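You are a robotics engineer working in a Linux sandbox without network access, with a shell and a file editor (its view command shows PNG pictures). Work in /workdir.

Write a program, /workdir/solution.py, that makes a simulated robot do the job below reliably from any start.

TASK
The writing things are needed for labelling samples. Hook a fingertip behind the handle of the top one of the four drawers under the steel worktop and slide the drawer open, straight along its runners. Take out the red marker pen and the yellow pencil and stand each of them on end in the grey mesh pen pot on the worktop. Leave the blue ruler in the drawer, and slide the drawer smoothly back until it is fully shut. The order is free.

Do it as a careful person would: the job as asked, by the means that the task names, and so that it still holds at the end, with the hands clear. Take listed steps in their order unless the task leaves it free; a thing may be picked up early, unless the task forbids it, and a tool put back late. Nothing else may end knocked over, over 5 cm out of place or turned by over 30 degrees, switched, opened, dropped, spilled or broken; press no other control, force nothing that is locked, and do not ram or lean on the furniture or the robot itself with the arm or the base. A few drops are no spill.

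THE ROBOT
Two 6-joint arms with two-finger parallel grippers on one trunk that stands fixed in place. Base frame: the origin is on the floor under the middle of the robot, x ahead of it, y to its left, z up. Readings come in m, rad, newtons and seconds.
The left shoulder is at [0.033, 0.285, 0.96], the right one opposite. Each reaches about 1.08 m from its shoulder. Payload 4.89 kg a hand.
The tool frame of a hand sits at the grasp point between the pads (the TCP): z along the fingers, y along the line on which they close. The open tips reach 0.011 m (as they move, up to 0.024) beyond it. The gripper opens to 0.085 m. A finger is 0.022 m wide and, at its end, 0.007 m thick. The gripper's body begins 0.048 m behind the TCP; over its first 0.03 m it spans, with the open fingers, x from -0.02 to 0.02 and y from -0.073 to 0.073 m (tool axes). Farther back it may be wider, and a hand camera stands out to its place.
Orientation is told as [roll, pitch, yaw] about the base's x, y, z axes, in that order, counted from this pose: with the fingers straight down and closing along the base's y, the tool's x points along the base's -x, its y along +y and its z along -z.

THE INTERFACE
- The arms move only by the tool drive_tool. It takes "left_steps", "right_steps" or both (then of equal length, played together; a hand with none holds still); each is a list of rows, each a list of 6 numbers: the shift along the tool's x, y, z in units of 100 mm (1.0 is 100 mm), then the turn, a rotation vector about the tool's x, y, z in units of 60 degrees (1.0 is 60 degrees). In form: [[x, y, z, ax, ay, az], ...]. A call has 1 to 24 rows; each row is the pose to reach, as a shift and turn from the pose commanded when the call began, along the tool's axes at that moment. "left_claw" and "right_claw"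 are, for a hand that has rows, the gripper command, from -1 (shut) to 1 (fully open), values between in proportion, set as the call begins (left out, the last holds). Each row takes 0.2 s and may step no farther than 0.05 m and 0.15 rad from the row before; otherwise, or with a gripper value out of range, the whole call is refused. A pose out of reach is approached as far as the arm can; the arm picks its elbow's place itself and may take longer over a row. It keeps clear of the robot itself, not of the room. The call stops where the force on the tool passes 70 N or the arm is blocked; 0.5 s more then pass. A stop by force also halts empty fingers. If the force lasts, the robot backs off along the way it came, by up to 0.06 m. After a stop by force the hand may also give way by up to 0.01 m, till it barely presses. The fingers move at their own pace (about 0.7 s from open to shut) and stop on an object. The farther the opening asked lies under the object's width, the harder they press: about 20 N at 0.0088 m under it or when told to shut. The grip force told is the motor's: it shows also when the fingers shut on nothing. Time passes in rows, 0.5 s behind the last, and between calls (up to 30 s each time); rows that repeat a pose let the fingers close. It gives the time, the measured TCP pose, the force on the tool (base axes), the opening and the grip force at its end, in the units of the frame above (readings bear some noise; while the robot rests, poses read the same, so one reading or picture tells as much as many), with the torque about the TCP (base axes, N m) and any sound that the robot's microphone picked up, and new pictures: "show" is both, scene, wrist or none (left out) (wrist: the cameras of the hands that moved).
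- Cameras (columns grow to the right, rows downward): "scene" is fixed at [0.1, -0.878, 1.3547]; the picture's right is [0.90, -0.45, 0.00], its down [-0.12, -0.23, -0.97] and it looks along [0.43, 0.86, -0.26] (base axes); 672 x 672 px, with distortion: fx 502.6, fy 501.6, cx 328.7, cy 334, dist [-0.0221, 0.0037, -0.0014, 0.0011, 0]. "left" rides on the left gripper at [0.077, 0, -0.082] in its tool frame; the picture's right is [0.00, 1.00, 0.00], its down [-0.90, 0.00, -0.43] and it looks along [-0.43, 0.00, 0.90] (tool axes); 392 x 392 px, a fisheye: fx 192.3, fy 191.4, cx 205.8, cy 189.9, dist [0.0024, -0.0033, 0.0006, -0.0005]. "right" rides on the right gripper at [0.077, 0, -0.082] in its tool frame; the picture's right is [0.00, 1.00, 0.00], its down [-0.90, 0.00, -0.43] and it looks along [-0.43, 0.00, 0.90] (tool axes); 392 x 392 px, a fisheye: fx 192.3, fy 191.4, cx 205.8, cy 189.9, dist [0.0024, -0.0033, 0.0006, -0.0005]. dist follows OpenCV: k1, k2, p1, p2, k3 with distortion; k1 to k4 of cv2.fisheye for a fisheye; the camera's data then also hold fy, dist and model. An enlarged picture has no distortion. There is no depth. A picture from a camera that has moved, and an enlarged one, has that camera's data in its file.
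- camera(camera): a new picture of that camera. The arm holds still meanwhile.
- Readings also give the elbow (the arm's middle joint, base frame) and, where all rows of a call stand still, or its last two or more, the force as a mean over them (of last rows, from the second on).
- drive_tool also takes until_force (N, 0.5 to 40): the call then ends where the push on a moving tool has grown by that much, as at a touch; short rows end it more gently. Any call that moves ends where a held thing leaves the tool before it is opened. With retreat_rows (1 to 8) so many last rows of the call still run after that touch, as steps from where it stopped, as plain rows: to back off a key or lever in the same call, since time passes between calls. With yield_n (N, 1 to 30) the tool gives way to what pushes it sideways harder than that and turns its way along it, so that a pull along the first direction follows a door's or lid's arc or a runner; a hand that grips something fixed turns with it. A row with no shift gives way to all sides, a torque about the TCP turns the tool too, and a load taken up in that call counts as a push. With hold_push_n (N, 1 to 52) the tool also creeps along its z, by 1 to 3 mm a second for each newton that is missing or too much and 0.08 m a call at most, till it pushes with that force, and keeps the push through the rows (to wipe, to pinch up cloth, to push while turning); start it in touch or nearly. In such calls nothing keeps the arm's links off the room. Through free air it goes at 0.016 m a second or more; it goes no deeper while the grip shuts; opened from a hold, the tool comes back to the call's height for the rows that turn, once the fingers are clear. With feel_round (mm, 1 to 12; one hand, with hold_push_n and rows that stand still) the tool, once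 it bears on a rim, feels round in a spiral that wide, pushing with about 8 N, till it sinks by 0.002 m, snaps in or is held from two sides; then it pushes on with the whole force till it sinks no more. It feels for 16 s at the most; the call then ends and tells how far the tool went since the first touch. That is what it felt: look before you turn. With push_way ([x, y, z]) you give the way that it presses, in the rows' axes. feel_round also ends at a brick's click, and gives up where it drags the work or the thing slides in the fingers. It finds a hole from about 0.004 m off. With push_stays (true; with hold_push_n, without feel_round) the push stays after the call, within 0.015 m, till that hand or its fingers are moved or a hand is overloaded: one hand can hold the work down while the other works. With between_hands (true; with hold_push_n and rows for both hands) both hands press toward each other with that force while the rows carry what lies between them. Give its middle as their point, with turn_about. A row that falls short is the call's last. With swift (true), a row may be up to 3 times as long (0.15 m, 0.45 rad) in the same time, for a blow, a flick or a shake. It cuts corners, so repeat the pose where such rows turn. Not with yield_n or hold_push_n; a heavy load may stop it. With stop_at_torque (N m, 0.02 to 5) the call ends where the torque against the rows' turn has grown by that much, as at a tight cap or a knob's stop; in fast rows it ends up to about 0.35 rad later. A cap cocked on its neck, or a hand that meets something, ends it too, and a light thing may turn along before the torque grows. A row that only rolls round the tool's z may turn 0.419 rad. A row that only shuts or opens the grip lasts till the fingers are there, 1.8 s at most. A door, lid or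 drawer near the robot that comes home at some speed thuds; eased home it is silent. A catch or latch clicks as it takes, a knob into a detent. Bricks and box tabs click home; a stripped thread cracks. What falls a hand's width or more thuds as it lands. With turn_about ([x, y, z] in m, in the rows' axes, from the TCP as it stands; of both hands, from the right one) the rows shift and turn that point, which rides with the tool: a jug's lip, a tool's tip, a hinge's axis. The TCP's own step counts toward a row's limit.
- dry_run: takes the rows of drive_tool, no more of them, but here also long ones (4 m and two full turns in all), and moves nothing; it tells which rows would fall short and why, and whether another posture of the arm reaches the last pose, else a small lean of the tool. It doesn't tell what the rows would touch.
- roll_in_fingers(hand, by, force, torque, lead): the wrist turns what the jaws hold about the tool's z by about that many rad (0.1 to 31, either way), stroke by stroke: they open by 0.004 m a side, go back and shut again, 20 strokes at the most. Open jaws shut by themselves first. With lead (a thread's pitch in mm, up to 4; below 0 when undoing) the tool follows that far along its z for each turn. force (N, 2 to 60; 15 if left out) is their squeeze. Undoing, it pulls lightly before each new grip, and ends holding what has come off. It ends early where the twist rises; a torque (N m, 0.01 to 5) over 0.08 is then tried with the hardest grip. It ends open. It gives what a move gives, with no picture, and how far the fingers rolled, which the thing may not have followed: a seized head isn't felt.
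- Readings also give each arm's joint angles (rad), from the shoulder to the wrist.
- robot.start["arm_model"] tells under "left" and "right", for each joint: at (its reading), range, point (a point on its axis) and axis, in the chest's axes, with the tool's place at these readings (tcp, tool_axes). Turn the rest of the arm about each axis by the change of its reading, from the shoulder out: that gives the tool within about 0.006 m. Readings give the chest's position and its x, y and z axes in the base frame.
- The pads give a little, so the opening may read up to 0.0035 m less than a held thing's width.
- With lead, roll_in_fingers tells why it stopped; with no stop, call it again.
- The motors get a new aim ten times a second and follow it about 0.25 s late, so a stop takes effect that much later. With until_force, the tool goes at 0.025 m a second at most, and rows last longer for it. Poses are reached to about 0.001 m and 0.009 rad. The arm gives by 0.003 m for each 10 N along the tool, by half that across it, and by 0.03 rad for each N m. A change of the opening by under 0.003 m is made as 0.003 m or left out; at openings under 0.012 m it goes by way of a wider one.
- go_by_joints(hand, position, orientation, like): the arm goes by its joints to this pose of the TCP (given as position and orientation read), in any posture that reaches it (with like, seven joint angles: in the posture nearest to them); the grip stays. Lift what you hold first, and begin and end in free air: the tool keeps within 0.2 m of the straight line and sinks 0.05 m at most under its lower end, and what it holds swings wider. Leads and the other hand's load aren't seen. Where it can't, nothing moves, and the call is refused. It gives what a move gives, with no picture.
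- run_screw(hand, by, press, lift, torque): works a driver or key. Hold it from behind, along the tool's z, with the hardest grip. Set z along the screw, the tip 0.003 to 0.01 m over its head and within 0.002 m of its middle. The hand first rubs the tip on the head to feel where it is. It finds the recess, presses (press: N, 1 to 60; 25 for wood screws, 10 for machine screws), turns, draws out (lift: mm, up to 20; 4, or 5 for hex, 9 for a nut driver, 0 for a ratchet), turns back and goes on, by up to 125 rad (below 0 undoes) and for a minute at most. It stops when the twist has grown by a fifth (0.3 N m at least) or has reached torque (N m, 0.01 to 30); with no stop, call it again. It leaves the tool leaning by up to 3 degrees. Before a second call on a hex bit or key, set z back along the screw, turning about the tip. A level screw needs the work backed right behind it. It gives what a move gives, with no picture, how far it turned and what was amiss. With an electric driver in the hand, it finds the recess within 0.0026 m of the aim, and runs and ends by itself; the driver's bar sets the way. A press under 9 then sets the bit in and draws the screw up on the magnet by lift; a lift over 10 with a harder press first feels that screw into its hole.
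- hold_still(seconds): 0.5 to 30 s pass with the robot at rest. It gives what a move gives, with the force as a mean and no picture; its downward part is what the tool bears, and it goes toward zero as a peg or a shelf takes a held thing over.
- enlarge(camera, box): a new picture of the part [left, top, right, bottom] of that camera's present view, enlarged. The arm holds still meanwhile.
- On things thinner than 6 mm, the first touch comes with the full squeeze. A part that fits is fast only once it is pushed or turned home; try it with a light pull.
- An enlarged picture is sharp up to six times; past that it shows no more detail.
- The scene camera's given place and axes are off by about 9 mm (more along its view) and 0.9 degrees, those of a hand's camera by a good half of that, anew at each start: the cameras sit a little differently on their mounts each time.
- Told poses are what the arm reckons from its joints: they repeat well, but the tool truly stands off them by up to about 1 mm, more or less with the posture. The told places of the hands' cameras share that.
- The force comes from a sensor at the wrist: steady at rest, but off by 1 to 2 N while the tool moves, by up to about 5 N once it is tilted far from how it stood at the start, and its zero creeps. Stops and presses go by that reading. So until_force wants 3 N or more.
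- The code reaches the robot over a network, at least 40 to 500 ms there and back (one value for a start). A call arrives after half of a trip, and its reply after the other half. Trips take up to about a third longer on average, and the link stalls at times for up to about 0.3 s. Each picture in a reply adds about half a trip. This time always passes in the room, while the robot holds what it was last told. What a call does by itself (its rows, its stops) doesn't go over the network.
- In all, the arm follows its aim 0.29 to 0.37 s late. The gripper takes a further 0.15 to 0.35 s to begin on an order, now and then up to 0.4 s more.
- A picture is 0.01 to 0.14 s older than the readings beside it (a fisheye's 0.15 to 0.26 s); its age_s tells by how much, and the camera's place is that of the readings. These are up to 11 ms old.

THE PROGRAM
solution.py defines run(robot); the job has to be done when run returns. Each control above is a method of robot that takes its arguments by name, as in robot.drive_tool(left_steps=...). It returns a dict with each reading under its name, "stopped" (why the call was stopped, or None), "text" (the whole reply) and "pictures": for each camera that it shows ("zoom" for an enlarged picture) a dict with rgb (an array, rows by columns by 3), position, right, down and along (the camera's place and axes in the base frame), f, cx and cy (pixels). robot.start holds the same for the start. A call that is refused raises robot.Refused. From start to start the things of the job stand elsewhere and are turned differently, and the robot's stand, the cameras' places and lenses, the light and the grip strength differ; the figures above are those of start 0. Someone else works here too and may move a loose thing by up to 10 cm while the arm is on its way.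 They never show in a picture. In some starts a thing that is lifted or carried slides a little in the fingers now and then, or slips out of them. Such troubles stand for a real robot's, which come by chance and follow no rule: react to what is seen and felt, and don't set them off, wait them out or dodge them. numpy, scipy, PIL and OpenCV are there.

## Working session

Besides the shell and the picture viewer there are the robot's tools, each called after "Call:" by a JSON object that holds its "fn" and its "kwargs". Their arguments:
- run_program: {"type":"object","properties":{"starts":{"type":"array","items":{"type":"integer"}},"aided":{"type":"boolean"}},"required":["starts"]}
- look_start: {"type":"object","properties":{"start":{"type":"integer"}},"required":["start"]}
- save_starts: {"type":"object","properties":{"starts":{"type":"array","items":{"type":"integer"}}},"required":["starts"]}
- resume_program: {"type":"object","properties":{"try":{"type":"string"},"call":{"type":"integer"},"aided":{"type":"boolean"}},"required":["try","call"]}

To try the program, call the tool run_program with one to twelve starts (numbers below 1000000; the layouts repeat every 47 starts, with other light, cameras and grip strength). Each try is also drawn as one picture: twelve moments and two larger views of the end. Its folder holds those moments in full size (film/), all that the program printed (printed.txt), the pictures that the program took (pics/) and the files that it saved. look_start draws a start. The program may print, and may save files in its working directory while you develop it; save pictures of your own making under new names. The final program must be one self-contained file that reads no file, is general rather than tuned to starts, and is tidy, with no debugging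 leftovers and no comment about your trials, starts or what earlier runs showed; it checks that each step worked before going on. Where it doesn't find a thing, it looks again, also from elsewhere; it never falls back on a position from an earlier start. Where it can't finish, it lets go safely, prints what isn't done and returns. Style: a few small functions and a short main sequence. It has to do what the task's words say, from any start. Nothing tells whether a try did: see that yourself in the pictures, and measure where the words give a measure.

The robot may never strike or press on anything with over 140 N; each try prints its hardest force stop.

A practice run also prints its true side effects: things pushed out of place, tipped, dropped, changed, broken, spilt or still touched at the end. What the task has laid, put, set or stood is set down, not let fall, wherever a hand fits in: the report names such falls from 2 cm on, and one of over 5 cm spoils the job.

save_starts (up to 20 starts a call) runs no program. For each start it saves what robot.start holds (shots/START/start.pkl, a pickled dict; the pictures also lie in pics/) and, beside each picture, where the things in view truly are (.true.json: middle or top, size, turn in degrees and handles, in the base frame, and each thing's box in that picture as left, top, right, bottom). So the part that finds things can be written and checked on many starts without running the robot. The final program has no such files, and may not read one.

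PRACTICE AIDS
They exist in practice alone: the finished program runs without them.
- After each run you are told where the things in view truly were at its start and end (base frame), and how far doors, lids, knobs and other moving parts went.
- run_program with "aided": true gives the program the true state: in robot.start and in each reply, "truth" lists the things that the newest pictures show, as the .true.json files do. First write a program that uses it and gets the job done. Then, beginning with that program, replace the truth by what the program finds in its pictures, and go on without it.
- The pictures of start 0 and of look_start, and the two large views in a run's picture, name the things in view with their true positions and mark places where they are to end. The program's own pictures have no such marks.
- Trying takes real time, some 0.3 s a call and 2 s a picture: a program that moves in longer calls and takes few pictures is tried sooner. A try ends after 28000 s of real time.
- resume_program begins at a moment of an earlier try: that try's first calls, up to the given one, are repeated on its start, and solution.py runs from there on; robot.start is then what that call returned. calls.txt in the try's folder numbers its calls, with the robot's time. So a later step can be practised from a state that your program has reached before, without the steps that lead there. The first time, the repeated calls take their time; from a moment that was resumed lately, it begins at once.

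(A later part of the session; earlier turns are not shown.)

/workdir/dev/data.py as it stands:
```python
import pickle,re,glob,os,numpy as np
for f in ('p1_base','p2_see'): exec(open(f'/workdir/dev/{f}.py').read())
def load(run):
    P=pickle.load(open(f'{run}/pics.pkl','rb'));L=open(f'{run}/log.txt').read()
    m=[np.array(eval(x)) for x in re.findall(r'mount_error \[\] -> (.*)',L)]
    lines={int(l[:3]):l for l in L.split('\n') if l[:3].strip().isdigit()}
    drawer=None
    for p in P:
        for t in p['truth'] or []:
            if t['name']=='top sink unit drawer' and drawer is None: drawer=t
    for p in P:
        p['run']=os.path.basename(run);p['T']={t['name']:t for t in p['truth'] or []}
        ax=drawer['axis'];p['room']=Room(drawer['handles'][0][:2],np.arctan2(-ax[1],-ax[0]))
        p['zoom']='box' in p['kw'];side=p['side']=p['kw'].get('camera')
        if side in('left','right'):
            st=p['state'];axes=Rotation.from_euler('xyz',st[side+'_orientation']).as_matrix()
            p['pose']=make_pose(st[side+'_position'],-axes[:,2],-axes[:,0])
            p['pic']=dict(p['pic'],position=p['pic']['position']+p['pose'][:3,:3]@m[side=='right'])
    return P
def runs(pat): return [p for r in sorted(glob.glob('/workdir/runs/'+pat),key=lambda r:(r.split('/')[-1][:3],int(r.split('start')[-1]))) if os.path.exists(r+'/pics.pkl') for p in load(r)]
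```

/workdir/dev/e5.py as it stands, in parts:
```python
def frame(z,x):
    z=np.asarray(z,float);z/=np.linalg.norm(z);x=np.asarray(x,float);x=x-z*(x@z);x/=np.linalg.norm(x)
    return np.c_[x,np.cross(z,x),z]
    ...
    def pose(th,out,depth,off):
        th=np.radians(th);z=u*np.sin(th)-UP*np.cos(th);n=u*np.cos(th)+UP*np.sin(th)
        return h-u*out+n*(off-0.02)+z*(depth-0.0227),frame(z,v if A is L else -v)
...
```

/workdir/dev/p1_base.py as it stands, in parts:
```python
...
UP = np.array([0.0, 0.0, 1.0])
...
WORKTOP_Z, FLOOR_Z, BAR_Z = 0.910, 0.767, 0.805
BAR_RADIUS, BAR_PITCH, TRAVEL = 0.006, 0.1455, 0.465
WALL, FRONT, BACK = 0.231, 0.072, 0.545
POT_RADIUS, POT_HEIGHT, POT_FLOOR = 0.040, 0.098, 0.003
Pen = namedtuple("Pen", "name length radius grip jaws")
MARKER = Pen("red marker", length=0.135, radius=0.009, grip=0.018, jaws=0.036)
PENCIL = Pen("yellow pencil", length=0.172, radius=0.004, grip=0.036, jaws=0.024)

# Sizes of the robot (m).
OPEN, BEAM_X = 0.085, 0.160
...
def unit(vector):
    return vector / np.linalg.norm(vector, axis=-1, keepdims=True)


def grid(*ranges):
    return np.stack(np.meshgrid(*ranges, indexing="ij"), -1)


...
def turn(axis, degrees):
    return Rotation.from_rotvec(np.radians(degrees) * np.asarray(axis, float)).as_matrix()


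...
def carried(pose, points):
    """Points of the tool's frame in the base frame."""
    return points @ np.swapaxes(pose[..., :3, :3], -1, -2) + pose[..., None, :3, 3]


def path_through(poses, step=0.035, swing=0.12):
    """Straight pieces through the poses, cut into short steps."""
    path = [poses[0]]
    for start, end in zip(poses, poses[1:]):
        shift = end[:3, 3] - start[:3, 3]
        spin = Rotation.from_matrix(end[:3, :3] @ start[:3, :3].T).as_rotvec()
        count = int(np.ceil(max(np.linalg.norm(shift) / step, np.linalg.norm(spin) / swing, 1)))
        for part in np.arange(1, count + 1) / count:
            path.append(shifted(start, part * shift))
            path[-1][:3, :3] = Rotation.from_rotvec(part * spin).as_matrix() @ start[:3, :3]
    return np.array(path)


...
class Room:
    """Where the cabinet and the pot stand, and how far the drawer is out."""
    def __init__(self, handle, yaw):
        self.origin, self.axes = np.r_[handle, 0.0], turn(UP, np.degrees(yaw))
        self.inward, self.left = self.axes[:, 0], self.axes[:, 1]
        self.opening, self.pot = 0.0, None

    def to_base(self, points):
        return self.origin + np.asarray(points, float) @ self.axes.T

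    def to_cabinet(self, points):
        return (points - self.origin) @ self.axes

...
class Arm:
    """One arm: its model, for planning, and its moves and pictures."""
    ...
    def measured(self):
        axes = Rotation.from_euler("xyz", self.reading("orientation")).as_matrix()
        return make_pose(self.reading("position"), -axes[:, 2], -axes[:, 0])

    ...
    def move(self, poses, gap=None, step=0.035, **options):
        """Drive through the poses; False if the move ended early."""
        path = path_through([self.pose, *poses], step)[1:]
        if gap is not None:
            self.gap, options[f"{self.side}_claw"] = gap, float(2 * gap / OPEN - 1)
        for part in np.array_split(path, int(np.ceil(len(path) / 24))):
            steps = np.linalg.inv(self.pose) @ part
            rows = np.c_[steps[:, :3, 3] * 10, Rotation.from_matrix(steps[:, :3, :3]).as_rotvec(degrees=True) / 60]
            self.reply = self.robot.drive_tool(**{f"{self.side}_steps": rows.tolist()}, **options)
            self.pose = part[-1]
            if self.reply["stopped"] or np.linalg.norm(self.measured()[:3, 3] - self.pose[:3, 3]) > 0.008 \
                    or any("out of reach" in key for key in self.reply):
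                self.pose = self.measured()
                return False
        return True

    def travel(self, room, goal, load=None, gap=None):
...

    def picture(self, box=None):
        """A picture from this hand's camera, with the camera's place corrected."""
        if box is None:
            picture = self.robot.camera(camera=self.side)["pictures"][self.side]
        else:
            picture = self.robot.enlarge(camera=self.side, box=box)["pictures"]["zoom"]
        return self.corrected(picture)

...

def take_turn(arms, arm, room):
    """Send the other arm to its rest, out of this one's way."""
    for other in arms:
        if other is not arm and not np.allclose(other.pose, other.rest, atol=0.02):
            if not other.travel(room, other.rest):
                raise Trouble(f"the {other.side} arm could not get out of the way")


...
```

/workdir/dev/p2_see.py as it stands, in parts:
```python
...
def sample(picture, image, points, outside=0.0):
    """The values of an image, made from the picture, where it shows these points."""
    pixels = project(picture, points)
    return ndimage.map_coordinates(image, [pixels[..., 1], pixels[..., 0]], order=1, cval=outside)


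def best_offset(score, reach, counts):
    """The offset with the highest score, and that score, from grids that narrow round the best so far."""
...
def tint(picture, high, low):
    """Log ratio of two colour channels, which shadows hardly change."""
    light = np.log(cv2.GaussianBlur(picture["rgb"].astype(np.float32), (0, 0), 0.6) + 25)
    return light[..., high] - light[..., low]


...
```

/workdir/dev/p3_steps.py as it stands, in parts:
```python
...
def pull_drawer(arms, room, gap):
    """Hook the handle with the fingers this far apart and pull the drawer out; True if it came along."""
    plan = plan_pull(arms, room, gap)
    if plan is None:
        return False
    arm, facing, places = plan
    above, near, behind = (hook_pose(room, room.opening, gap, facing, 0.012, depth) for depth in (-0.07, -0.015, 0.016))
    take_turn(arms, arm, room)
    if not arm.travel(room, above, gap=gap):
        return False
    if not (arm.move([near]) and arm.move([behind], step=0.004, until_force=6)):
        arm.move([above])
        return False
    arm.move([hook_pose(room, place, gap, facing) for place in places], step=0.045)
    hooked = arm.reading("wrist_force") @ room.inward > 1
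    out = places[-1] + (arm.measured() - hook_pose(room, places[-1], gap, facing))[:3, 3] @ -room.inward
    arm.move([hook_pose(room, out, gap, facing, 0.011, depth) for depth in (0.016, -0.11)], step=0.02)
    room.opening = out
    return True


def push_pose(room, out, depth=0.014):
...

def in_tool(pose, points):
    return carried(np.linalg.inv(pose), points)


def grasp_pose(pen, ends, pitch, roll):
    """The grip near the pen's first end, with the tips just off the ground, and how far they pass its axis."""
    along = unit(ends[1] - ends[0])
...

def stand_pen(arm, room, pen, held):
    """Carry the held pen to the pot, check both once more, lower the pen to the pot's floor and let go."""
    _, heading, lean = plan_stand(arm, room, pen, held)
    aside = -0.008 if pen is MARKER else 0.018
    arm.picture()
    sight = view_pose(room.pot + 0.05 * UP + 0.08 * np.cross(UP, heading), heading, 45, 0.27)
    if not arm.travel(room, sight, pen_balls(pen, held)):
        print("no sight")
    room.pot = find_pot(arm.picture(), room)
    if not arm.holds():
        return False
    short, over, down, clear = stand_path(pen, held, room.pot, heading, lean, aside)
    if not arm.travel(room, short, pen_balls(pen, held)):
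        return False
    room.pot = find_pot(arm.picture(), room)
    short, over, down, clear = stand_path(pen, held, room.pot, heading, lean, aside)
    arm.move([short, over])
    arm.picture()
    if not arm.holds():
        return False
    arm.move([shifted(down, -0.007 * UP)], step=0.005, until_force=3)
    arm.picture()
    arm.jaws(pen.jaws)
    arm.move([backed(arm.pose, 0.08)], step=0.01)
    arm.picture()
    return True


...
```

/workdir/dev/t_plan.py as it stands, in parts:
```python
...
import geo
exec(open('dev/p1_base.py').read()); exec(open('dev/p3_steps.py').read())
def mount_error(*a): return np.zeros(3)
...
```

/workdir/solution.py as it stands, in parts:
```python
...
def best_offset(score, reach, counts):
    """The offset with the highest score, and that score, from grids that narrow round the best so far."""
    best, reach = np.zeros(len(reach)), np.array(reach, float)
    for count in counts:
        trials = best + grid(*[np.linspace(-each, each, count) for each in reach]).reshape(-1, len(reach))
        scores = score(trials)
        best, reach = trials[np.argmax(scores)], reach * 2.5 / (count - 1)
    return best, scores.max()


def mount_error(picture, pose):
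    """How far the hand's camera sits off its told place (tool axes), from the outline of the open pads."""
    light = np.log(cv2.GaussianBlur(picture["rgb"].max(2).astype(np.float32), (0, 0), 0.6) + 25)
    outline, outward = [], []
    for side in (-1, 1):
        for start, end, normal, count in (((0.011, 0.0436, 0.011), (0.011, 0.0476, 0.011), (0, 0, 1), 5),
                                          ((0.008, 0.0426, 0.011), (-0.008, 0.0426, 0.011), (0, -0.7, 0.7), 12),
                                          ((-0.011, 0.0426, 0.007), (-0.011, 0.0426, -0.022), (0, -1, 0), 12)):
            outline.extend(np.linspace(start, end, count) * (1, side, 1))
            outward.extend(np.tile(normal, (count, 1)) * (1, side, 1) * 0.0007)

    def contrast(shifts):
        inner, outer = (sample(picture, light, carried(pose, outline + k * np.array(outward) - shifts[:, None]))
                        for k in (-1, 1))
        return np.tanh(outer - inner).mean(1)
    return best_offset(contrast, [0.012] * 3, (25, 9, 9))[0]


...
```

```bash
cd /workdir; cat > /tmp/t.py <<'E'
import sys,time;sys.path.insert(0,'/workdir/dev')
from data import *
def find_pot(picture, around, reach,k,blur,sc):
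    light = np.log(cv2.GaussianBlur(picture["rgb"].astype(np.float32), (0, 0), blur) + 25)
    grey = k*(light[...,2]-light[...,0])-light[...,0]
    ring = np.array([turn(UP, degrees)[:, 0] for degrees in range(0, 360, 15)])
    def outline(offsets):
        base = (around + np.c_[offsets, np.zeros(len(offsets))])[:, None]
        sides = unit(np.cross(base - picture["position"], UP)) * np.repeat([1, -1], 6)[:, None]
        heights = np.tile(np.linspace(0.02, 0.08, 6), 2)[:, None] * UP
        parts = [(base + 0.003 * UP, ring, 0.037, [0.047]), (base + heights, sides, 0.036, [0.044]),
                 (base + (POT_HEIGHT - 0.003) * UP, ring, 0.039, [0.031, 0.047])]
        score = 1
        for middle, outward, on, beside in parts:
            on, *beside = (sample(picture, grey, middle + radius * outward) for radius in (on, *beside))
            score = score * np.maximum(np.tanh((on - np.mean(beside, 0)) / sc).mean(1), 0.01)
        S.append((offsets,np.cbrt(score)))
        return np.cbrt(score)
    offset, score = best_offset(outline, [reach] * 2, (int(reach / 0.0025) + 1, 11))
    o,s=S[-2];return around + np.r_[offset, 0], score, s[np.linalg.norm(o-offset,axis=1)>0.05].max()
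S=[];D=runs('011_*')
for k,blur,sc in ((0,0.6,0.1),(1,0.6,0.1),(1,0.6,0.2),(2,0.6,0.2)):
  print(k,blur,sc)
  for name,sel in (('far',lambda p:5<p['n']<10 and not p['zoom']),('zoom',lambda p:7<p['n']<10 and p['zoom']),('sight',lambda p:p['who']=='stand_pen' and 0.235<np.linalg.norm(p['pic']['position']-p['T']['pen pot']['centre'])<0.3 and p['pose'][2,2]<-0.7)):
    print(name,end=' ')
    for p in D:
      if 'pen pot' in p['T'] and p['side']!='scene' and sel(p):
        c=np.array(p['T']['pen pot']['centre']);c[2]=WORKTOP_Z
        if p['n']<10: f,s,r=find_pot(p['pic'],p['room'].to_base([0.22,-0.24,WORKTOP_Z]),0.33,k,blur,sc)
        else: f,s,r=find_pot(p['pic'],c+[0.03,0.02,0],0.13,k,blur,sc)
        print('%.0f/%.0f/%.0f'%(np.linalg.norm(f-c)*1000,s*100,r*100),end=' ')
    print()
E
time python3 /tmp/t.py
```

```text
0 0.6 0.1
far 1/90/36 2/75/39 3/82/32 2/93/41 2/86/40 2/80/36 4/84/38 7/61/39 3/78/34 2/65/39 10/71/36 
zoom 1/83/38 3/65/35 3/76/41 2/91/41 2/85/34 5/69/39 5/68/38 11/52/35 3/81/38 3/57/33 12/59/32 
sight 7/49/33 6/58/32 2/90/38 1/91/39 4/91/33 4/90/42 1/83/33 1/84/29 4/58/25 91/64/36 6/52/36 3/90/38 3/77/32 2/94/32 2/89/29 1/85/33 1/87/39 1/82/38 30/46/37 2/79/35 3/68/35 2/70/48 2/92/32 
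1 0.6 0.1
far 1/93/38 2/84/42 4/88/34 2/96/42 1/88/40 2/87/39 4/89/38 5/70/39 3/86/36 3/78/41 9/78/37 
zoom 1/85/36 3/68/35 2/79/44 2/92/41 2/87/34 5/74/39 5/70/37 9/56/32 3/87/35 3/63/32 12/63/32 
sight 4/65/35 3/72/46 2/95/46 1/93/52 4/95/28 4/90/44 0/92/33 0/90/41 0/78/29 92/62/40 1/73/50 3/96/37 3/80/36 2/98/37 2/90/47 1/93/33 2/91/43 1/94/33 152/49/43 2/88/53 4/85/36 3/85/48 1/97/40 
1 0.6 0.2
far 1/80/34 2/70/27 3/75/30 2/85/30 2/79/32 4/71/27 3/73/33 5/56/34 3/74/32 2/62/35 10/63/32 
zoom 1/65/26 4/51/24 2/62/35 2/74/29 2/73/26 7/55/26 6/51/30 9/36/24 3/74/27 2/44/25 12/44/24 
sight 4/54/27 3/60/39 2/83/38 1/84/44 3/84/20 3/81/39 2/78/26 2/78/36 1/66/19 92/55/34 2/60/42 3/85/27 3/71/34 1/86/24 1/82/40 1/78/29 1/79/37 1/80/29 30/40/35 3/78/44 3/71/22 3/72/41 2/85/31 
2 0.6 0.2
far 1/83/33 2/78/28 3/79/30 2/88/30 2/81/32 2/77/28 3/77/36 5/63/35 3/79/33 2/71/37 10/68/33 
zoom 1/68/28 4/53/30 2/62/30 2/75/30 2/73/27 7/58/27 6/52/27 9/39/28 3/78/28 2/48/26 12/46/27 
sight 3/65/28 1/69/44 2/89/43 1/88/47 4/88/20 4/84/41 0/85/27 0/83/40 2/77/22 92/54/37 1/73/48 3/90/22 3/76/39 2/91/27 1/85/43 1/84/32 1/84/42 1/88/30 152/43/37 2/84/50 4/81/20 4/81/44 2/90/34 
real	0m25.170s
user	0m21.972s
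sys	0m3.365s
```

```bash
cd /workdir; cat > /tmp/t.py <<'E'
import sys,time;sys.path.insert(0,'/workdir/dev')
from data import *
np.set_printoptions(linewidth=250,precision=1,suppress=True)
D=runs('011_*')
for pen,name,ch in ((MARKER,'marker pen',(0,1)),(PENCIL,'pencil',(1,2))):
    s=np.arange(-pen.length/2-0.008,pen.length/2+0.0081,0.002);out=[];acr=[];k=np.arange(0,3.1,0.25)
    for p in D:
        if p['who']=='take_pen' and name in p['T']:
            t=p['T'][name];a=np.radians(t['yaw']);d=np.array([np.cos(a),np.sin(a),0]);g=tint(p['pic'],*ch)
            ax=t['centre']+s[:,None]*d;x=unit(np.cross(d,ax-p['pic']['position']))
            v=sample(p['pic'],g,ax)-(sample(p['pic'],g,ax+x*(pen.radius+0.006))+sample(p['pic'],g,ax-x*(pen.radius+0.006)))/2
            out.append(v)
            m=np.argsort(-v)[:12];acr.append([np.mean([sample(p['pic'],g,ax[m]+sg*x[m]*kk*pen.radius) for sg in(1,-1)]) for kk in k])
    print(name,len(out));print(' '.join('%.0f:%.1f'%(a*1000,b) for a,b in zip(s,np.median(out,0))));print(np.array(out).max(1));print(k,np.median(acr,0))
E
time python3 /tmp/t.py
```

```text
marker pen 25
-76:0.0 -74:0.0 -72:0.0 -70:0.0 -68:0.0 -66:0.0 -64:0.0 -62:0.0 -60:0.0 -57:0.0 -55:0.0 -53:0.0 -51:0.0 -49:0.0 -47:-0.0 -45:0.0 -43:0.0 -41:-0.0 -39:0.0 -37:0.0 -35:0.0 -33:0.0 -31:0.0 -29:0.0 -27:0.0 -25:0.0 -23:0.0 -21:0.0 -19:0.0 -17:0.0 -15:0.0 -13:0.0 -11:0.0 -9:0.0 -7:0.0 -5:0.0 -3:0.0 -1:0.0 1:0.0 3:0.0 5:0.0 7:0.0 9:0.0 11:0.0 13:0.0 15:0.0 17:0.0 19:0.0 21:0.0 23:0.0 25:0.0 27:0.0 29:0.0 31:0.0 33:0.0 35:0.0 37:0.0 39:0.0 41:0.0 43:0.0 45:0.0 47:0.0 49:0.0 51:0.0 53:0.0 55:0.0 57:0.0 59:0.0 61:0.0 63:0.0 65:0.0 67:0.0 69:0.0 71:0.0 73:0.0 75:0.0
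[0.8 0.8 0.  0.7 0.  0.  0.7 0.  0.  0.  0.7 0.  0.7 0.  0.  0.8 0.  0.6 0.6 0.  0.8 0.  0.7 0.  0.7]
[0.  0.2 0.5 0.8 1.  1.2 1.5 1.8 2.  2.2 2.5 2.8 3. ] [0. 0. 0. 0. 0. 0. 0. 0. 0. 0. 0. 0. 0.]
pencil 26
-94:-0.0 -92:0.0 -90:0.0 -88:0.0 -86:0.0 -84:0.0 -82:0.0 -80:0.0 -78:0.0 -76:0.0 -74:0.0 -72:0.0 -70:-0.0 -68:-0.0 -66:0.0 -64:0.1 -62:0.3 -60:0.5 -58:0.5 -56:0.6 -54:0.6 -52:0.6 -50:0.6 -48:0.6 -46:0.6 -44:0.6 -42:0.6 -40:0.6 -38:0.6 -36:0.5 -34:0.6 -32:0.6 -30:0.6 -28:0.6 -26:0.6 -24:0.6 -22:0.6 -20:0.6 -18:0.6 -16:0.6 -14:0.6 -12:0.6 -10:0.6 -8:0.6 -6:0.6 -4:0.6 -2:0.6 0:0.6 2:0.6 4:0.6 6:0.6 8:0.7 10:0.6 12:0.6 14:0.6 16:0.6 18:0.6 20:0.7 22:0.6 24:0.7 26:0.7 28:0.6 30:0.6 32:0.6 34:0.6 36:0.6 38:0.6 40:0.6 42:0.6 44:0.6 46:0.6 48:0.6 50:0.6 52:0.6 54:0.6 56:0.6 58:0.6 60:0.6 62:0.6 64:0.6 66:0.6 68:0.6 70:0.5 72:0.5 74:0.4 76:0.3 78:0.2 80:0.2 82:0.1 84:0.1 86:0.1 88:0.0 90:0.0 92:-0.0 94:-0.0
[0.6 0.6 0.7 0.7 0.5 0.9 0.9 0.6 0.8 0.8 0.8 0.7 0.7 0.8 0.7 0.7 0.4 0.7 0.5 0.4 0.6 0.7 0.8 0.5 0.9 0.7]
[0.  0.2 0.5 0.8 1.  1.2 1.5 1.8 2.  2.2 2.5 2.8 3. ] [0.8 0.7 0.6 0.5 0.4 0.2 0.2 0.1 0.1 0.1 0.1 0.1 0.1]
real	0m0.698s
user	0m0.805s
sys	0m0.095s
```

```bash
cd /workdir; sed -i "s/and name in p\['T'\]:/and name in p['T'] and p['T'][name]['centre'][2]<0.8 and np.linalg.norm(p['pic']['position']-p['T'][name]['centre'])<0.24:/" /tmp/t.py; python3 /tmp/t.py | head -4
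```

```text
marker pen 12
-76:0.0 -74:0.0 -72:0.1 -70:0.4 -68:0.6 -66:0.7 -64:0.5 -62:0.2 -60:0.0 -57:-0.0 -55:-0.0 -53:-0.0 -51:-0.0 -49:-0.0 -47:-0.0 -45:-0.0 -43:-0.0 -41:-0.0 -39:-0.0 -37:-0.0 -35:-0.0 -33:-0.0 -31:-0.0 -29:0.0 -27:0.1 -25:0.1 -23:0.1 -21:0.1 -19:0.1 -17:0.1 -15:0.0 -13:-0.0 -11:-0.0 -9:-0.0 -7:-0.0 -5:-0.0 -3:-0.0 -1:-0.0 1:-0.0 3:-0.0 5:-0.0 7:-0.0 9:-0.0 11:-0.0 13:-0.0 15:-0.0 17:-0.0 19:0.0 21:0.3 23:0.5 25:0.6 27:0.6 29:0.6 31:0.6 33:0.6 35:0.6 37:0.6 39:0.6 41:0.6 43:0.6 45:0.6 47:0.6 49:0.6 51:0.6 53:0.6 55:0.6 57:0.6 59:0.7 61:0.7 63:0.7 65:0.7 67:0.6 69:0.3 71:0.0 73:0.0 75:0.0
[0.8 0.8 0.7 0.7 0.7 0.7 0.8 0.6 0.6 0.8 0.7 0.7]
[0.  0.2 0.5 0.8 1.  1.2 1.5 1.8 2.  2.2 2.5 2.8 3. ] [0.7 0.7 0.7 0.6 0.4 0.1 0.1 0.1 0.1 0.1 0.1 0.1 0.1]
```

```bash
cd /workdir; cat > /tmp/t.py <<'E'
import sys,time;sys.path.insert(0,'/workdir/dev')
from data import *
np.set_printoptions(linewidth=250,precision=2,suppress=True)
D=runs('011_*')
for pen,name in ((MARKER,'marker pen'),(PENCIL,'pencil')):
  for ch in ((0,1),(1,2)):
    s=np.arange(-0.006,pen.length+0.0061,0.003);out=[]
    for p in D:
        if p['who']=='take_pen' and name in p['T'] and p['T'][name]['centre'][2]<0.8 and np.linalg.norm(p['pic']['position']-p['T'][name]['centre'])<0.24:
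            t=p['T'][name];a=np.radians(t['yaw']);d=np.array([np.cos(a),np.sin(a),0]);g=tint(p['pic'],*ch)
            ax=t['centre']+(s[:,None]-pen.length/2)*d;x=unit(np.cross(d,ax-p['pic']['position']))
            S=lambda k:(sample(p['pic'],g,ax+x*k)+sample(p['pic'],g,ax-x*k))/2
            out.append(S(0.6*pen.radius)-S(pen.radius+0.005))
    print(name,ch,' '.join('%.0f:%.0f'%(a*1000,b*100) for a,b in zip(s,np.median(out,0))))
# front look profiles
for ch in (0,2):
  E=[];B=[];k=np.arange(-0.016,0.0161,0.002);V=[];vs=np.arange(0.08,0.131,0.004)
  for p in D:
    if p['n']<7 and not p['zoom'] and p['n']==min(q['n'] for q in D if q['run']==p['run']):
        room=p['room'];g=np.log(p['pic']['rgb'][...,ch]+25.)
        def prof(pts):
            pts=room.to_base(pts);x=unit(np.cross(pts-p['pic']['position'],room.left));x*=np.sign(x[:,2:])
            return np.array([sample(p['pic'],g,pts+x*kk) for kk in k])
        e=prof([[-0.001,v,0.91] for v in np.arange(-0.3,0.25,0.01)]).mean(1);E.append(e-e[8])
        e=prof([[0,v,BAR_Z] for v in np.arange(-0.09,0.091,0.005)]).mean(1);B.append(e-(e[0]+e[-1])/2)
  print(k*1000);print(np.array(E));print(np.array(B))
E
time python3 /tmp/t.py | head -30
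```

```text
marker pen (0, 1) -6:0 -3:12 0:42 3:48 6:21 9:0 12:-0 15:-1 18:-1 21:-0 24:-1 27:-1 30:-1 33:-1 36:-0 39:0 42:0 45:-0 48:-0 51:0 54:-0 57:-0 60:-0 63:-0 66:-0 69:-1 72:-1 75:-1 78:-1 81:-1 84:-0 87:16 90:55 93:71 96:72 99:72 102:73 105:70 108:69 111:68 114:67 117:66 120:66 123:66 126:67 129:69 132:62 135:27 138:2 141:0
marker pen (1, 2) -6:-0 -3:0 0:2 3:3 6:1 9:1 12:0 15:0 18:0 21:0 24:0 27:0 30:0 33:1 36:1 39:1 42:0 45:1 48:1 51:1 54:1 57:1 60:1 63:1 66:1 69:1 72:0 75:1 78:0 81:1 84:0 87:2 90:3 93:4 96:3 99:3 102:4 105:3 108:4 111:3 114:3 117:3 120:2 123:3 126:3 129:4 132:3 135:2 138:-0 141:0
pencil (0, 1) -6:0 -3:2 0:13 3:23 6:24 9:14 12:2 15:1 18:1 21:2 24:8 27:10 30:9 33:9 36:10 39:10 42:10 45:9 48:9 51:9 54:9 57:9 60:9 63:9 66:9 69:9 72:9 75:10 78:9 81:9 84:9 87:10 90:10 93:10 96:10 99:10 102:10 105:10 108:10 111:10 114:10 117:10 120:10 123:10 126:10 129:10 132:10 135:10 138:10 141:10 144:10 147:10 150:10 153:10 156:10 159:11 162:13 165:11 168:8 171:4 174:1 177:0
pencil (1, 2) -6:0 -3:0 0:1 3:3 6:3 9:3 12:1 15:1 18:1 21:6 24:34 27:45 30:48 33:48 36:47 39:46 42:45 45:46 48:47 51:47 54:48 57:48 60:49 63:50 66:50 69:49 72:49 75:48 78:47 81:47 84:47 87:49 90:49 93:49 96:49 99:49 102:49 105:50 108:50 111:51 114:50 117:49 120:48 123:48 126:48 129:47 132:48 135:49 138:48 141:48 144:48 147:47 150:46 153:44 156:42 159:32 162:18 165:12 168:8 171:4 174:1 177:-0
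[-16. -14. -12. -10.  -8.  -6.  -4.  -2.   0.   2.   4.   6.   8.  10.  12.  14.  16.]
[[-0.3  -0.34 -0.34 -0.33 -0.33 -0.33 -0.33 -0.22  0.    0.13  0.14  0.13  0.13  0.13  0.13  0.13  0.13]
 [-0.41 -0.41 -0.41 -0.41 -0.41 -0.41 -0.42 -0.32  0.    0.09  0.07  0.06  0.06  0.06  0.06  0.06  0.06]
 [-0.42 -0.43 -0.43 -0.43 -0.43 -0.43 -0.44 -0.26  0.    0.03  0.02  0.02  0.02  0.02  0.02  0.02  0.01]
 [-0.45 -0.46 -0.45 -0.45 -0.45 -0.45 -0.45 -0.27  0.    0.04  0.03  0.03  0.03  0.03  0.03  0.03  0.02]
 [-0.26 -0.32 -0.31 -0.32 -0.31 -0.32 -0.33 -0.29  0.    0.17  0.16  0.15  0.15  0.15  0.14  0.14  0.13]
 [-0.48 -0.48 -0.48 -0.48 -0.48 -0.49 -0.43 -0.16  0.   -0.   -0.01 -0.01 -0.01 -0.01 -0.01 -0.01 -0.02]
 [-0.43 -0.44 -0.44 -0.44 -0.44 -0.44 -0.45 -0.33  0.    0.07  0.06  0.05  0.05  0.06  0.06  0.06  0.05]
 [-0.47 -0.47 -0.47 -0.47 -0.47 -0.47 -0.49 -0.4   0.    0.04  0.03  0.03  0.03  0.03  0.04  0.04  0.03]
 [-0.38 -0.38 -0.38 -0.38 -0.38 -0.38 -0.38 -0.24  0.    0.04  0.03  0.04  0.04  0.04  0.04  0.04  0.04]
 [-0.24 -0.28 -0.28 -0.28 -0.28 -0.28 -0.29 -0.26  0.    0.21  0.23  0.23  0.22  0.22  0.22  0.23  0.22]
 [-0.25 -0.3  -0.3  -0.3  -0.3  -0.3  -0.3  -0.26  0.    0.22  0.26  0.24  0.24  0.24  0.24  0.24  0.24]
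 [-0.36 -0.37 -0.36 -0.36 -0.35 -0.35 -0.35 -0.31  0.    0.13  0.12  0.11  0.11  0.11  0.11  0.11  0.11]]
[[ 0.09  0.09  0.09  0.09  0.08 -0.   -0.1  -0.01  0.15  0.12 -0.05 -0.12 -0.08 -0.05 -0.05 -0.07 -0.09]
 [ 0.07  0.07  0.08  0.08  0.08  0.01 -0.17 -0.06  0.2   0.12 -0.1  -0.14 -0.06 -0.02 -0.03 -0.05 -0.07]
 [ 0.07  0.08  0.09  0.09  0.07 -0.03 -0.16  0.01  0.09 -0.09 -0.2  -0.11 -0.03 -0.01 -0.02 -0.05 -0.07]
 [ 0.07  0.07  0.06  0.06  0.07 -0.   -0.17 -0.05  0.19  0.21 -0.16 -0.18 -0.06 -0.03 -0.04 -0.05 -0.07]
 [ 0.06  0.06  0.07  0.07  0.07  0.02 -0.19 -0.23  0.09  0.21 -0.06 -0.2  -0.09 -0.04 -0.04 -0.05 -0.06]
 [ 0.07  0.08  0.09  0.08  0.   -0.11 -0.02  0.19  0.21 -0.01 -0.14 -0.06 -0.03 -0.03 -0.05 -0.07 -0.07]
 [ 0.07  0.07  0.08  0.09  0.09 -0.   -0.23 -0.09  0.16  0.09 -0.15 -0.16 -0.04 -0.01 -0.02 -0.05 -0.07]
 [ 0.1   0.11  0.11  0.12  0.1  -0.16 -0.26  0.15  0.25 -0.03 -0.19 -0.1  -0.04 -0.06 -0.08 -0.09 -0.1 ]
 [ 0.09  0.09  0.09  0.1   0.07 -0.08 -0.15  0.06  0.04 -0.15 -0.19 -0.08 -0.02 -0.01 -0.03 -0.07 -0.09]
 [ 0.07  0.07  0.08  0.09  0.09  0.06 -0.1  -0.23  0.03  0.22  0.07 -0.14 -0.12 -0.06 -0.05 -0.06 -0.07]
 [ 0.06  0.07  0.07  0.07  0.08  0.06 -0.03 -0.06  0.13  0.25  0.16 -0.02 -0.06 -0.03 -0.03 -0.05 -0.06]
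 [ 0.07  0.06  0.06  0.07  0.07  0.02 -0.12 -0.12  0.17  0.24 -0.03 -0.13 -0.05 -0.03 -0.03 -0.05 -0.07]]
[-16. -14. -12. -10.  -8.  -6.  -4.  -2.   0.   2.   4.   6.   8.  10.  12.  14.  16.]
real	0m0.778s
user	0m0.828s
sys	0m0.141s
```

```bash
cd /workdir; python3 - <<'E'
s=open('dev/p1_base.py').read()
a=s.index('Pen = namedtuple');b=s.index('# Sizes of the robot')
s=s[:a]+'''
# A pen is gripped `grip` from an end, with the jaws `jaws` apart; its colours are spans (from, to, red, yellow).
Pen = namedtuple("Pen", "name length radius grip jaws colours")
MARKER = Pen("red marker", 0.135, 0.009, 0.018, 0.036, [(0, 0.007, 0.55, 0), (0.088, 0.135, 0.7, 0)])
PENCIL = Pen("yellow pencil", 0.172, 0.004, 0.036, 0.024,
             [(0, 0.009, 0.25, 0), (0.023, 0.160, 0.1, 0.5), (0.160, 0.170, 0.1, 0.12)])

'''+s[b:]
a=s.index('            self.pose = part[-1]\n');b=s.index('        return True\n\n    def travel')
s=s[:a]+'''            self.pose = self.measured()
            if self.reply["stopped"] or np.linalg.norm(self.pose[:3, 3] - part[-1, :3, 3]) > 0.01:
                return False
'''+s[b:]
a=s.index('    def picture(self');b=s.index('def take_turn')
s=s[:a]+'''    def picture(self):
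        """A picture from this hand's camera, taken at rest."""
        self.reply = self.robot.hold_still(seconds=0.5)
        return self.corrected(self.robot.camera(camera=self.side))

    def corrected(self, reply):
        picture = reply["pictures"][self.side]
        return dict(picture, position=picture["position"] + self.pose[:3, :3] @ self.mount)


'''+s[b:]
open('dev/p1_base.py','w').write(s)
E
cat > dev/p2_see.py <<'E'
# ---------------------------------------------------------------- seeing

def project(picture, points):
    """Pixels (column, row) at which a hand's fisheye shows points of the base frame."""
    x, y, z = ((points - picture["position"]) @ picture[axis] for axis in ("right", "down", "along"))
    radius = np.hypot(x, y) + 1e-9
    angle = np.arctan2(radius, z)
    scale = angle * np.polyval([*picture["dist"][::-1], 1], angle ** 2) / radius
    return picture["cx"] + picture["f"] * scale * x, picture["cy"] + picture["fy"] * scale * y


def sampler(picture, *mixes):
    """A function that gives, for points of the base frame, these mixes of the log red, green and blue seen there."""
    light = np.log(cv2.GaussianBlur(picture["rgb"].astype(np.float32), (0, 0), 0.6) + 25)
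    images = [light @ np.array(mix, np.float32) for mix in mixes]

    def sample(points):
        pixels = project(picture, points)[::-1]
        values = [ndimage.map_coordinates(image, pixels, order=1, mode="nearest") for image in images]
        return np.stack(values, -1) if len(mixes) > 1 else values[0]
    return sample


def best_offset(score, reach, counts):
    """The offset with the highest score, and that score, from grids that narrow round the best so far."""
    best, reach = np.zeros(len(reach)), np.array(reach, float)
    for count in counts:
        trials = best + grid(*[np.linspace(-each, each, count) for each in reach]).reshape(-1, len(reach))
        scores = score(trials)
        best, reach = trials[np.argmax(scores)], reach * 2.5 / (count - 1)
    return best, scores.max()


def mount_error(picture, pose):
    """How far the hand's camera sits off its told place (tool axes), from the outline of the open pads."""
    light = sampler(picture, (1, 0, 0))
    outline, outward = [], []
    for side in (-1, 1):
        for start, end, normal, count in (((0.011, 0.0436, 0.011), (0.011, 0.0476, 0.011), (0, 0, 1), 5),
                                          ((0.008, 0.0426, 0.011), (-0.008, 0.0426, 0.011), (0, -0.7, 0.7), 12),
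                                          ((-0.011, 0.0426, 0.007), (-0.011, 0.0426, -0.022), (0, -1, 0), 12)):
            outline.extend(np.linspace(start, end, count) * (1, side, 1))
            outward.extend(np.tile(normal, (count, 1)) * (1, side, 1) * 0.0007)

    def contrast(shifts):
        inner, outer = (light(carried(pose, outline + k * np.array(outward) - shifts[:, None])) for k in (-1, 1))
        return np.tanh(outer - inner).mean(1)
    return best_offset(contrast, [0.012] * 3, (25, 9, 9))[0]


def find_cabinet(pictures, cell=0.005):
    """A rough Room, from the place where four bright bars lie one under the other; else None."""
    places = grid(np.arange(0.25, 1.35, cell), np.arange(-1.0, 0.8, cell), [0.0])[:, :, 0]
    levels = [[sampler(picture, (0, 0, 1))(places + (BAR_Z - k * BAR_PITCH) * UP) for picture in pictures]
              for k in range(4)]
    window = grid(np.arange(-35, 36), np.arange(-35, 36)) * cell
    options = []
    for yaw in np.radians(np.arange(-90, 90, 3)):
        inward = np.array([np.cos(yaw), np.sin(yaw)])
        line, along = np.exp(-(window @ inward / 0.008) ** 2 / 2), np.abs(window @ [-inward[1], inward[0]])
        bar, beyond = line * (along < 0.1), line * (np.abs(along - 0.1425) < 0.0275)
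        kernel = bar / bar.sum() - beyond / beyond.sum()
        score = 1
        for views in levels:
            ridge = 0
            for view in views:
                beside = [cv2.warpAffine(view, np.c_[np.eye(2), k * inward[::-1] / cell], view.shape[::-1],
                                         borderMode=cv2.BORDER_REPLICATE) for k in (-0.012, 0.012)]
                ridge = ridge + np.clip(view - np.maximum(*beside), 0, 0.2)
            score = score * (np.maximum(cv2.filter2D(ridge, -1, kernel), 0) + 0.01)
        options.append((score.max() ** 0.25, Room(places.reshape(-1, 3)[score.argmax(), :2], yaw)))
    score, room = max(options, key=lambda option: option[0])
    return room, score


def fit_cabinet(picture, room):
    """The exact Room, from the worktop's front edge and the ends of the top handle; None if they aren't there."""
    light = sampler(picture, (0.5, 0.5, 0))

    def edge(trials):
        places = np.linspace(-0.3, 0.25, 56)
        line = room.to_base(np.stack(np.broadcast_arrays(trials[:, :1] - trials[:, 1:] * places, places, WORKTOP_Z), -1))
        line -= 0.0015 * room.inward
        return np.tanh(3 * (light(line + 0.002 * room.inward) - light(line - 0.003 * UP))).mean(1)
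    (depth, yaw), sharpness = best_offset(edge, [0.035, 0.16], (41, 11, 11))
    room = Room(room.to_base([depth, 0, 0])[:2], room.yaw + yaw)

    def bar(trials):
        places = np.arange(-0.129, 0.13, 0.002)
        line = room.to_base(np.stack(np.broadcast_arrays(trials[:, :1] / 10, trials[:, 1:] + places, BAR_Z), -1))
        across = 0.005 * unit(np.cross(line - picture["position"], room.left))
        ridge = np.clip(light(line) - (light(line + across) + light(line - across)) / 2, 0, 0.15) / 0.15
        return ridge @ np.where(np.abs(places) < 0.1, 0.01, -0.01)
    (_, aside), match = best_offset(bar, [0.04, 0.04], (21, 11))
    return Room(room.to_base([0, aside, 0])[:2], room.yaw), sharpness, match


def find_opening(picture, room):
    """How far the drawer is out, from the bright top of its front; None if that doesn't show."""
    light = sampler(picture, (0.5, 0.5, 0))
    outs = np.arange(0.08, 0.5, 0.001)
    strip = light(room.to_base(grid(0.048 - outs, np.linspace(-0.2, 0.2, 21), [0.876])[:, :, 0]))
    outside = light(room.to_base(grid(0.030 - outs, np.linspace(-0.2, 0.2, 21), [0.876])[:, :, 0]))
    return outs, strip, outside


def find_pot(picture, around, reach):
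    """The middle of the pot's base within reach of a place, from its grey base, wall and rim; else None."""
    grey = sampler(picture, (-2, 0, 1))
    ring = np.array([turn(UP, degrees)[:, 0] for degrees in range(0, 360, 15)])
    heights = np.tile(np.linspace(0.02, 0.08, 6), 2)[:, None] * UP

    def outline(offsets):
        base = (around + np.c_[offsets, np.zeros(len(offsets))])[:, None]
        sides = unit(np.cross(base - picture["position"], UP)) * np.repeat([1, -1], 6)[:, None]
        score = 1
        for middle, outward, radii in ((base + 0.003 * UP, ring, (0.037, 0.047)), (base + heights, sides, (0.036, 0.044)),
                                       (base + (POT_HEIGHT - 0.003) * UP, ring, (0.039, 0.031, 0.047))):
            on, *beside = (grey(middle + radius * outward) for radius in radii)
            score = score * np.maximum(np.tanh(10 * (on - np.mean(beside, 0))).mean(1), 0.01)
        return np.cbrt(score)
    offset, score = best_offset(outline, [reach] * 2, (int(reach / 0.0025) + 1, 11))
    return around + np.r_[offset, 0], score


def fit_pen(picture, pen, ends_for, reach, counts):
    """Among the ends that ends_for makes of offsets, those that match the pen's colours best, and how well (0 to 1)."""
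    tints = sampler(picture, (1, -1, 0), (0, 1, -1))
    stations = np.linspace(-0.012, pen.length + 0.012, 81)
    pattern = sum(np.outer((start < stations) & (stations < end), tint) for start, end, *tint in pen.colours)
    pattern = unit(np.array([pattern.ravel(), pattern[::-1].ravel()]))

    def match(offsets):
        ends = ends_for(offsets)
        along = unit(ends[:, 1:] - ends[:, :1])
        axis = ends[:, :1] + stations[:, None] * along
        across = unit(np.cross(along, axis - picture["position"]))
        on, beside = (tints(axis + k * across) + tints(axis - k * across) for k in (0.6 * pen.radius, pen.radius + 0.005))
        seen = (on - beside).reshape(len(ends), -1) / 2
        return (seen @ pattern.T).max(1) / np.sqrt((seen ** 2).sum(1) + 1)
    offset, score = best_offset(match, reach, counts)
    return ends_for(offset[None])[0], score


def find_pen(picture, room, pen, low, high, level):
    """The ends of the pen, if it lies at this level between two corners (cabinet's frame); else None."""
    places = room.to_base(grid(*np.linspace(low, high, 200).T, [level + pen.radius])[:, :, 0])
    tint = sampler(picture, (1, -1, 0) if pen is MARKER else (0, 1, -1))(places)
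    blobs, count = ndimage.label(tint - ndimage.median_filter(tint, 21) > 0.12)
    fits = []
    for blob in 1 + np.argsort(-ndimage.sum(tint, blobs, np.arange(1, count + 1)))[:4]:
        middle = places[blobs == blob].mean(0)
        x, y, _ = np.linalg.svd(places[blobs == blob] - middle)[2][0]

        def lying(offsets):
            yaw = np.arctan2(y, x) + offsets[:, 2]
            along = np.c_[np.cos(yaw), np.sin(yaw), 0 * yaw]
            centre = middle + offsets[:, :1] * along + offsets[:, 1:2] * np.cross(UP, along)
            return centre[:, None] + along[:, None] * [[-pen.length / 2], [pen.length / 2]]
        fits.append(fit_pen(picture, pen, lying, [0.06, 0.004, 0.2], (15, 9, 7)))
    return max(fits, key=lambda fit: fit[1], default=(None, 0))


def pen_in_hand(picture, pose, pen, held):
    """The ends (tool's frame) of a held pen that may have slid or swung round the pads since it was gripped."""
    pad = held[0] + (held[1] - held[0]) * -held[0, 0] / (held[1, 0] - held[0, 0])

    def swung(offsets):
        pitch = np.radians(40 + offsets[:, 0])
        along = np.c_[np.cos(pitch), 0 * pitch, np.sin(pitch)][:, None]
        spans = offsets[:, 1, None, None] + np.array([[-pen.grip], [pen.length - pen.grip]])
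        return carried(pose, pad + offsets[:, 2, None, None] * np.array([0, 1, 0]) + spans * along)
    ends, score = fit_pen(picture, pen, swung, [65, 0.025, 0.003], (21, 9, 7))
    return in_tool(pose, ends), score


def pen_in_pot(picture, pen, pot):
    """The ends of the pen, if it stands in the pot; else None."""
    def standing(offsets):
        foot, top = (np.c_[k, np.zeros(len(k))] for k in (offsets[:, :2], offsets[:, 2:]))
        foot, top = (k * np.minimum(1, (POT_RADIUS - pen.radius) / (np.linalg.norm(k, axis=1, keepdims=True) + 1e-9)) for k in (foot, top))
        foot, top = pot + foot + POT_FLOOR * UP, pot + top + POT_HEIGHT * UP
        return np.stack([foot, foot + pen.length * unit(top - foot)], 1)
    return fit_pen(picture, pen, standing, [0.035] * 4, (9, 5, 5))


E
python3 - <<'E'
s=open('/workdir/dev/p1_base.py').read()
s=s.replace('self.origin, self.axes = np.r_[handle, 0.0], turn(UP, np.degrees(yaw))','self.origin, self.yaw, self.axes = np.r_[handle, 0.0], yaw, turn(UP, np.degrees(yaw))')
s=s.replace('''def path_through(''','''def in_tool(pose, points):
    """Points of the base frame in the tool's frame."""
    return carried(np.linalg.inv(pose), points)


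def path_through(''')
open('/workdir/dev/p1_base.py','w').write(s)
s=open('/workdir/dev/p3_steps.py').read()
s=s.replace('''def in_tool(pose, points):
    return carried(np.linalg.inv(pose), points)


''','')
open('/workdir/dev/p3_steps.py','w').write(s)
E
cat > /tmp/t.py <<'E'
import sys,time;sys.path.insert(0,'/workdir/dev')
from data import *
import geo
np.set_printoptions(linewidth=250,precision=1,suppress=True)
rng=np.random.default_rng(0)
D=runs('011_*')
for run in dict.fromkeys(p['run'] for p in D):
    P=[p for p in D if p['run']==run and not p['zoom'] and p['side']!='scene'];T=P[0]['room']
    s,_=geo.start(int(run.split('start')[1]));t=time.time()
    class Rb: start=s
    arms=[Arm(Rb,k) for k in('left','right')]
    room,sc=find_cabinet([a.corrected(s) for a in arms])
    r2,a,b=fit_cabinet(P[0]['pic'],room)
    print(run,'coarse %.3f'%sc,T.to_cabinet(room.origin)[:2]*1000,'%.1f'%np.degrees(room.yaw-T.yaw),'fine %.2f %.2f'%(a,b),T.to_cabinet(r2.origin)[:2]*1000,'%.2f'%np.degrees(r2.yaw-T.yaw),'t=%.1f'%(time.time()-t),'wrong %.2f %.2f'%fit_cabinet(P[0]['pic'],Room(T.to_base([0.1,0.1,0])[:2],T.yaw))[1:],'%.2f %.2f'%fit_cabinet(P[0]['pic'],Room(T.to_base([0,-0.25,0])[:2],T.yaw))[1:])
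E
time python3 /tmp/t.py
```

```text
011_start1 coarse 0.067 [ 0. -4.] 0.0 fine 0.74 0.94 [-0.4  1. ] -0.23 t=2.2 wrong 0.07 0.15 0.45 0.17
011_start2 coarse 0.088 [ 4.2 -1.4] 0.0 fine 0.82 0.97 [-0.5 -0.4] 0.11 t=2.2 wrong 0.08 0.16 0.46 0.20
011_start3 coarse 0.051 [5. 1.] 3.0 fine 0.81 0.95 [-1.4  1.7] 0.19 t=2.1 wrong 0.05 0.15 0.50 0.15
011_start4 coarse 0.071 [-0.   1.4] 3.0 fine 0.84 0.99 [-1.5  0.3] 0.25 t=2.0 wrong 0.09 0.10 0.74 0.24
011_start5 coarse 0.078 [-5.  1.] 3.0 fine 0.82 0.97 [0.2 4.3] 0.19 t=2.2 wrong 0.06 0.14 0.50 0.17
011_start6 coarse 0.079 [-0.7  0.7] -3.0 fine 0.81 0.99 [-2.7  2.8] 0.12 t=2.2 wrong 0.03 0.14 0.63 0.16
011_start7 coarse 0.103 [ 0. -4.] 0.0 fine 0.83 0.98 [-0.8 -2. ] 0.06 t=2.2 wrong 0.08 0.18 0.47 0.22
011_start8 coarse 0.061 [-5.  1.] 0.0 fine 0.88 0.98 [-0.9 -2. ] 0.32 t=2.2 wrong 0.10 0.16 0.54 0.49
011_start9 coarse 0.076 [ 0. -4.] 0.0 fine 0.72 0.89 [-1. -0.] 0.43 t=2.2 wrong 0.08 0.15 0.44 0.18
011_start10 coarse 0.069 [0. 6.] 0.0 fine 0.83 0.98 [0.6 1. ] 0.37 t=2.2 wrong 0.07 0.20 0.52 0.17
011_start11 coarse 0.085 [ 0. -4.] -3.0 fine 0.81 0.92 [ 0.7 -1. ] -0.22 t=2.2 wrong 0.08 0.12 0.47 0.14
011_start12 coarse 0.042 [-5.  6.] 3.0 fine 0.82 0.98 [ 0.  -0.7] 0.02 t=2.0 wrong 0.08 0.17 0.49 0.27
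real	0m27.333s
user	0m26.354s
sys	0m0.838s
```

```bash
cd /workdir; cat > dev/t_pen.py <<'E'
import sys,time;sys.path.insert(0,'/workdir/dev')
from data import *
np.set_printoptions(linewidth=250,precision=1,suppress=True)
D=runs(sys.argv[1]);last=None
for p in D:
    if p['zoom'] or p['side']=='scene' or 'top sink unit drawer' not in p['T']: continue
    if p['run']!=last: print();print(p['run'][4:],end=': ');last=p['run']
    room=p['room'];out=p['T']['top sink unit drawer']['now']
    if out<0.2 or not (p['who']=='take_pen' or (p['who']=='' and abs(room.to_cabinet(p['pic']['position'])[1])<0.01 and room.to_cabinet(p['pic']['position'])[0]<-0.2)): continue
    for pen,name in ((MARKER,'marker pen'),(PENCIL,'pencil')):
        t=p['T'].get(name);t0=time.time()
        if t is not None and t['centre'][2]>0.8: t=None
        if p['who'] and (t is None or np.linalg.norm(p['pic']['position']-t['centre'])>0.24): continue
        e,sc=find_pen(p['pic'],room,pen,(FRONT-out,-WALL),(0.15,WALL),FLOOR_Z)
        if t is None: print('%d%s:none/%.2f'%(p['n'],name[0],sc),end=' ');continue
        a=np.radians(t['yaw']);d=np.array([np.cos(a),np.sin(a),0]);E=t['centre']+np.array([-d,d])*pen.length/2
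        if np.linalg.norm(e-E)>np.linalg.norm(e[::-1]-E): e=e[::-1]
        print('%d%s%s:%.0f,%.0f/%.2f'%(p['n'],name[0],'*' if p['who'] else '',((e-E)@d).mean()*1000,np.abs((e-E)@np.cross(UP,d)).max()*1000,sc),end=' ')
E
time python3 dev/t_pen.py '011_*'
```

```text
start1: 18m:2,2/0.93 18p:3,1/0.91 23m*:1,1/0.94 46m:none/0.17 46p:1,2/0.91 51p*:0,1/0.93 
start2: 15m:-2,2/0.93 15p:-1,1/0.87 18m*:-1,1/0.94 39m:none/0.18 39p:-0,1/0.86 43p*:-1,2/0.95 
start3: 16m:3,1/0.93 16p:2,2/0.95 19m*:1,1/0.94 40m:none/0.15 40p:1,3/0.95 43p*:0,1/0.96 52m:none/0.16 52p:1,2/0.94 55p*:2,0/0.96 
start4: 15m:-2,3/0.92 15p:-1,1/0.92 19m*:0,2/0.94 41m:none/0.18 41p:-3,1/0.92 44p*:1,2/0.96 53m:none/0.18 53p:-2,1/0.93 56p*:1,1/0.96 64m:none/0.18 64p:-2,2/0.90 67p*:-0,1/0.96 
start5: 17m:3,3/0.92 17p:4,4/0.92 22m*:-0,2/0.95 43m:none/0.31 43p:-2,1/0.91 46p*:-1,1/0.96 
start6: 15m:-1,0/0.92 15p:-1,2/0.92 20m*:86,3/0.91 42m:none/0.16 42p:-1,2/0.91 45p*:-0,1/0.96 53m:none/0.17 53p:-0,3/0.91 56p*:-1,2/0.96 
start7: 16m:2,2/0.91 16p:1,4/0.87 20m*:-1,5/0.95 42m:none/0.18 42p:1,5/0.87 46p*:-2,2/0.96 
start8: 18m:2,1/0.94 18p:-2,1/0.93 23m*:-1,2/0.94 32m:-1,2/0.91 32p:1,2/0.86 35m*:-2,2/0.94 56m:none/0.00 56p:1,2/0.85 59p*:-1,1/0.95 
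start9: 18m:-2,4/0.93 18p:-3,1/0.93 23m*:-0,3/0.94 45m:none/0.17 45p:-3,1/0.92 50p*:0,1/0.97 
start10: 23m:-1,1/0.92 23p:-2,1/0.92 30m*:1,2/0.94 52m:none/0.18 52p:-1,2/0.93 55p*:-2,0/0.95 
start11: 25m:2,3/0.92 25p:-5,3/0.71 28m:2,3/0.92 28p:-4,2/0.72 
start12: 16m:2,1/0.91 16p:-5,2/0.90 20m*:87,2/0.91 42m:none/0.43 42p:-5,1/0.90 
real	0m53.008s
user	1m12.710s
sys	0m4.091s
```

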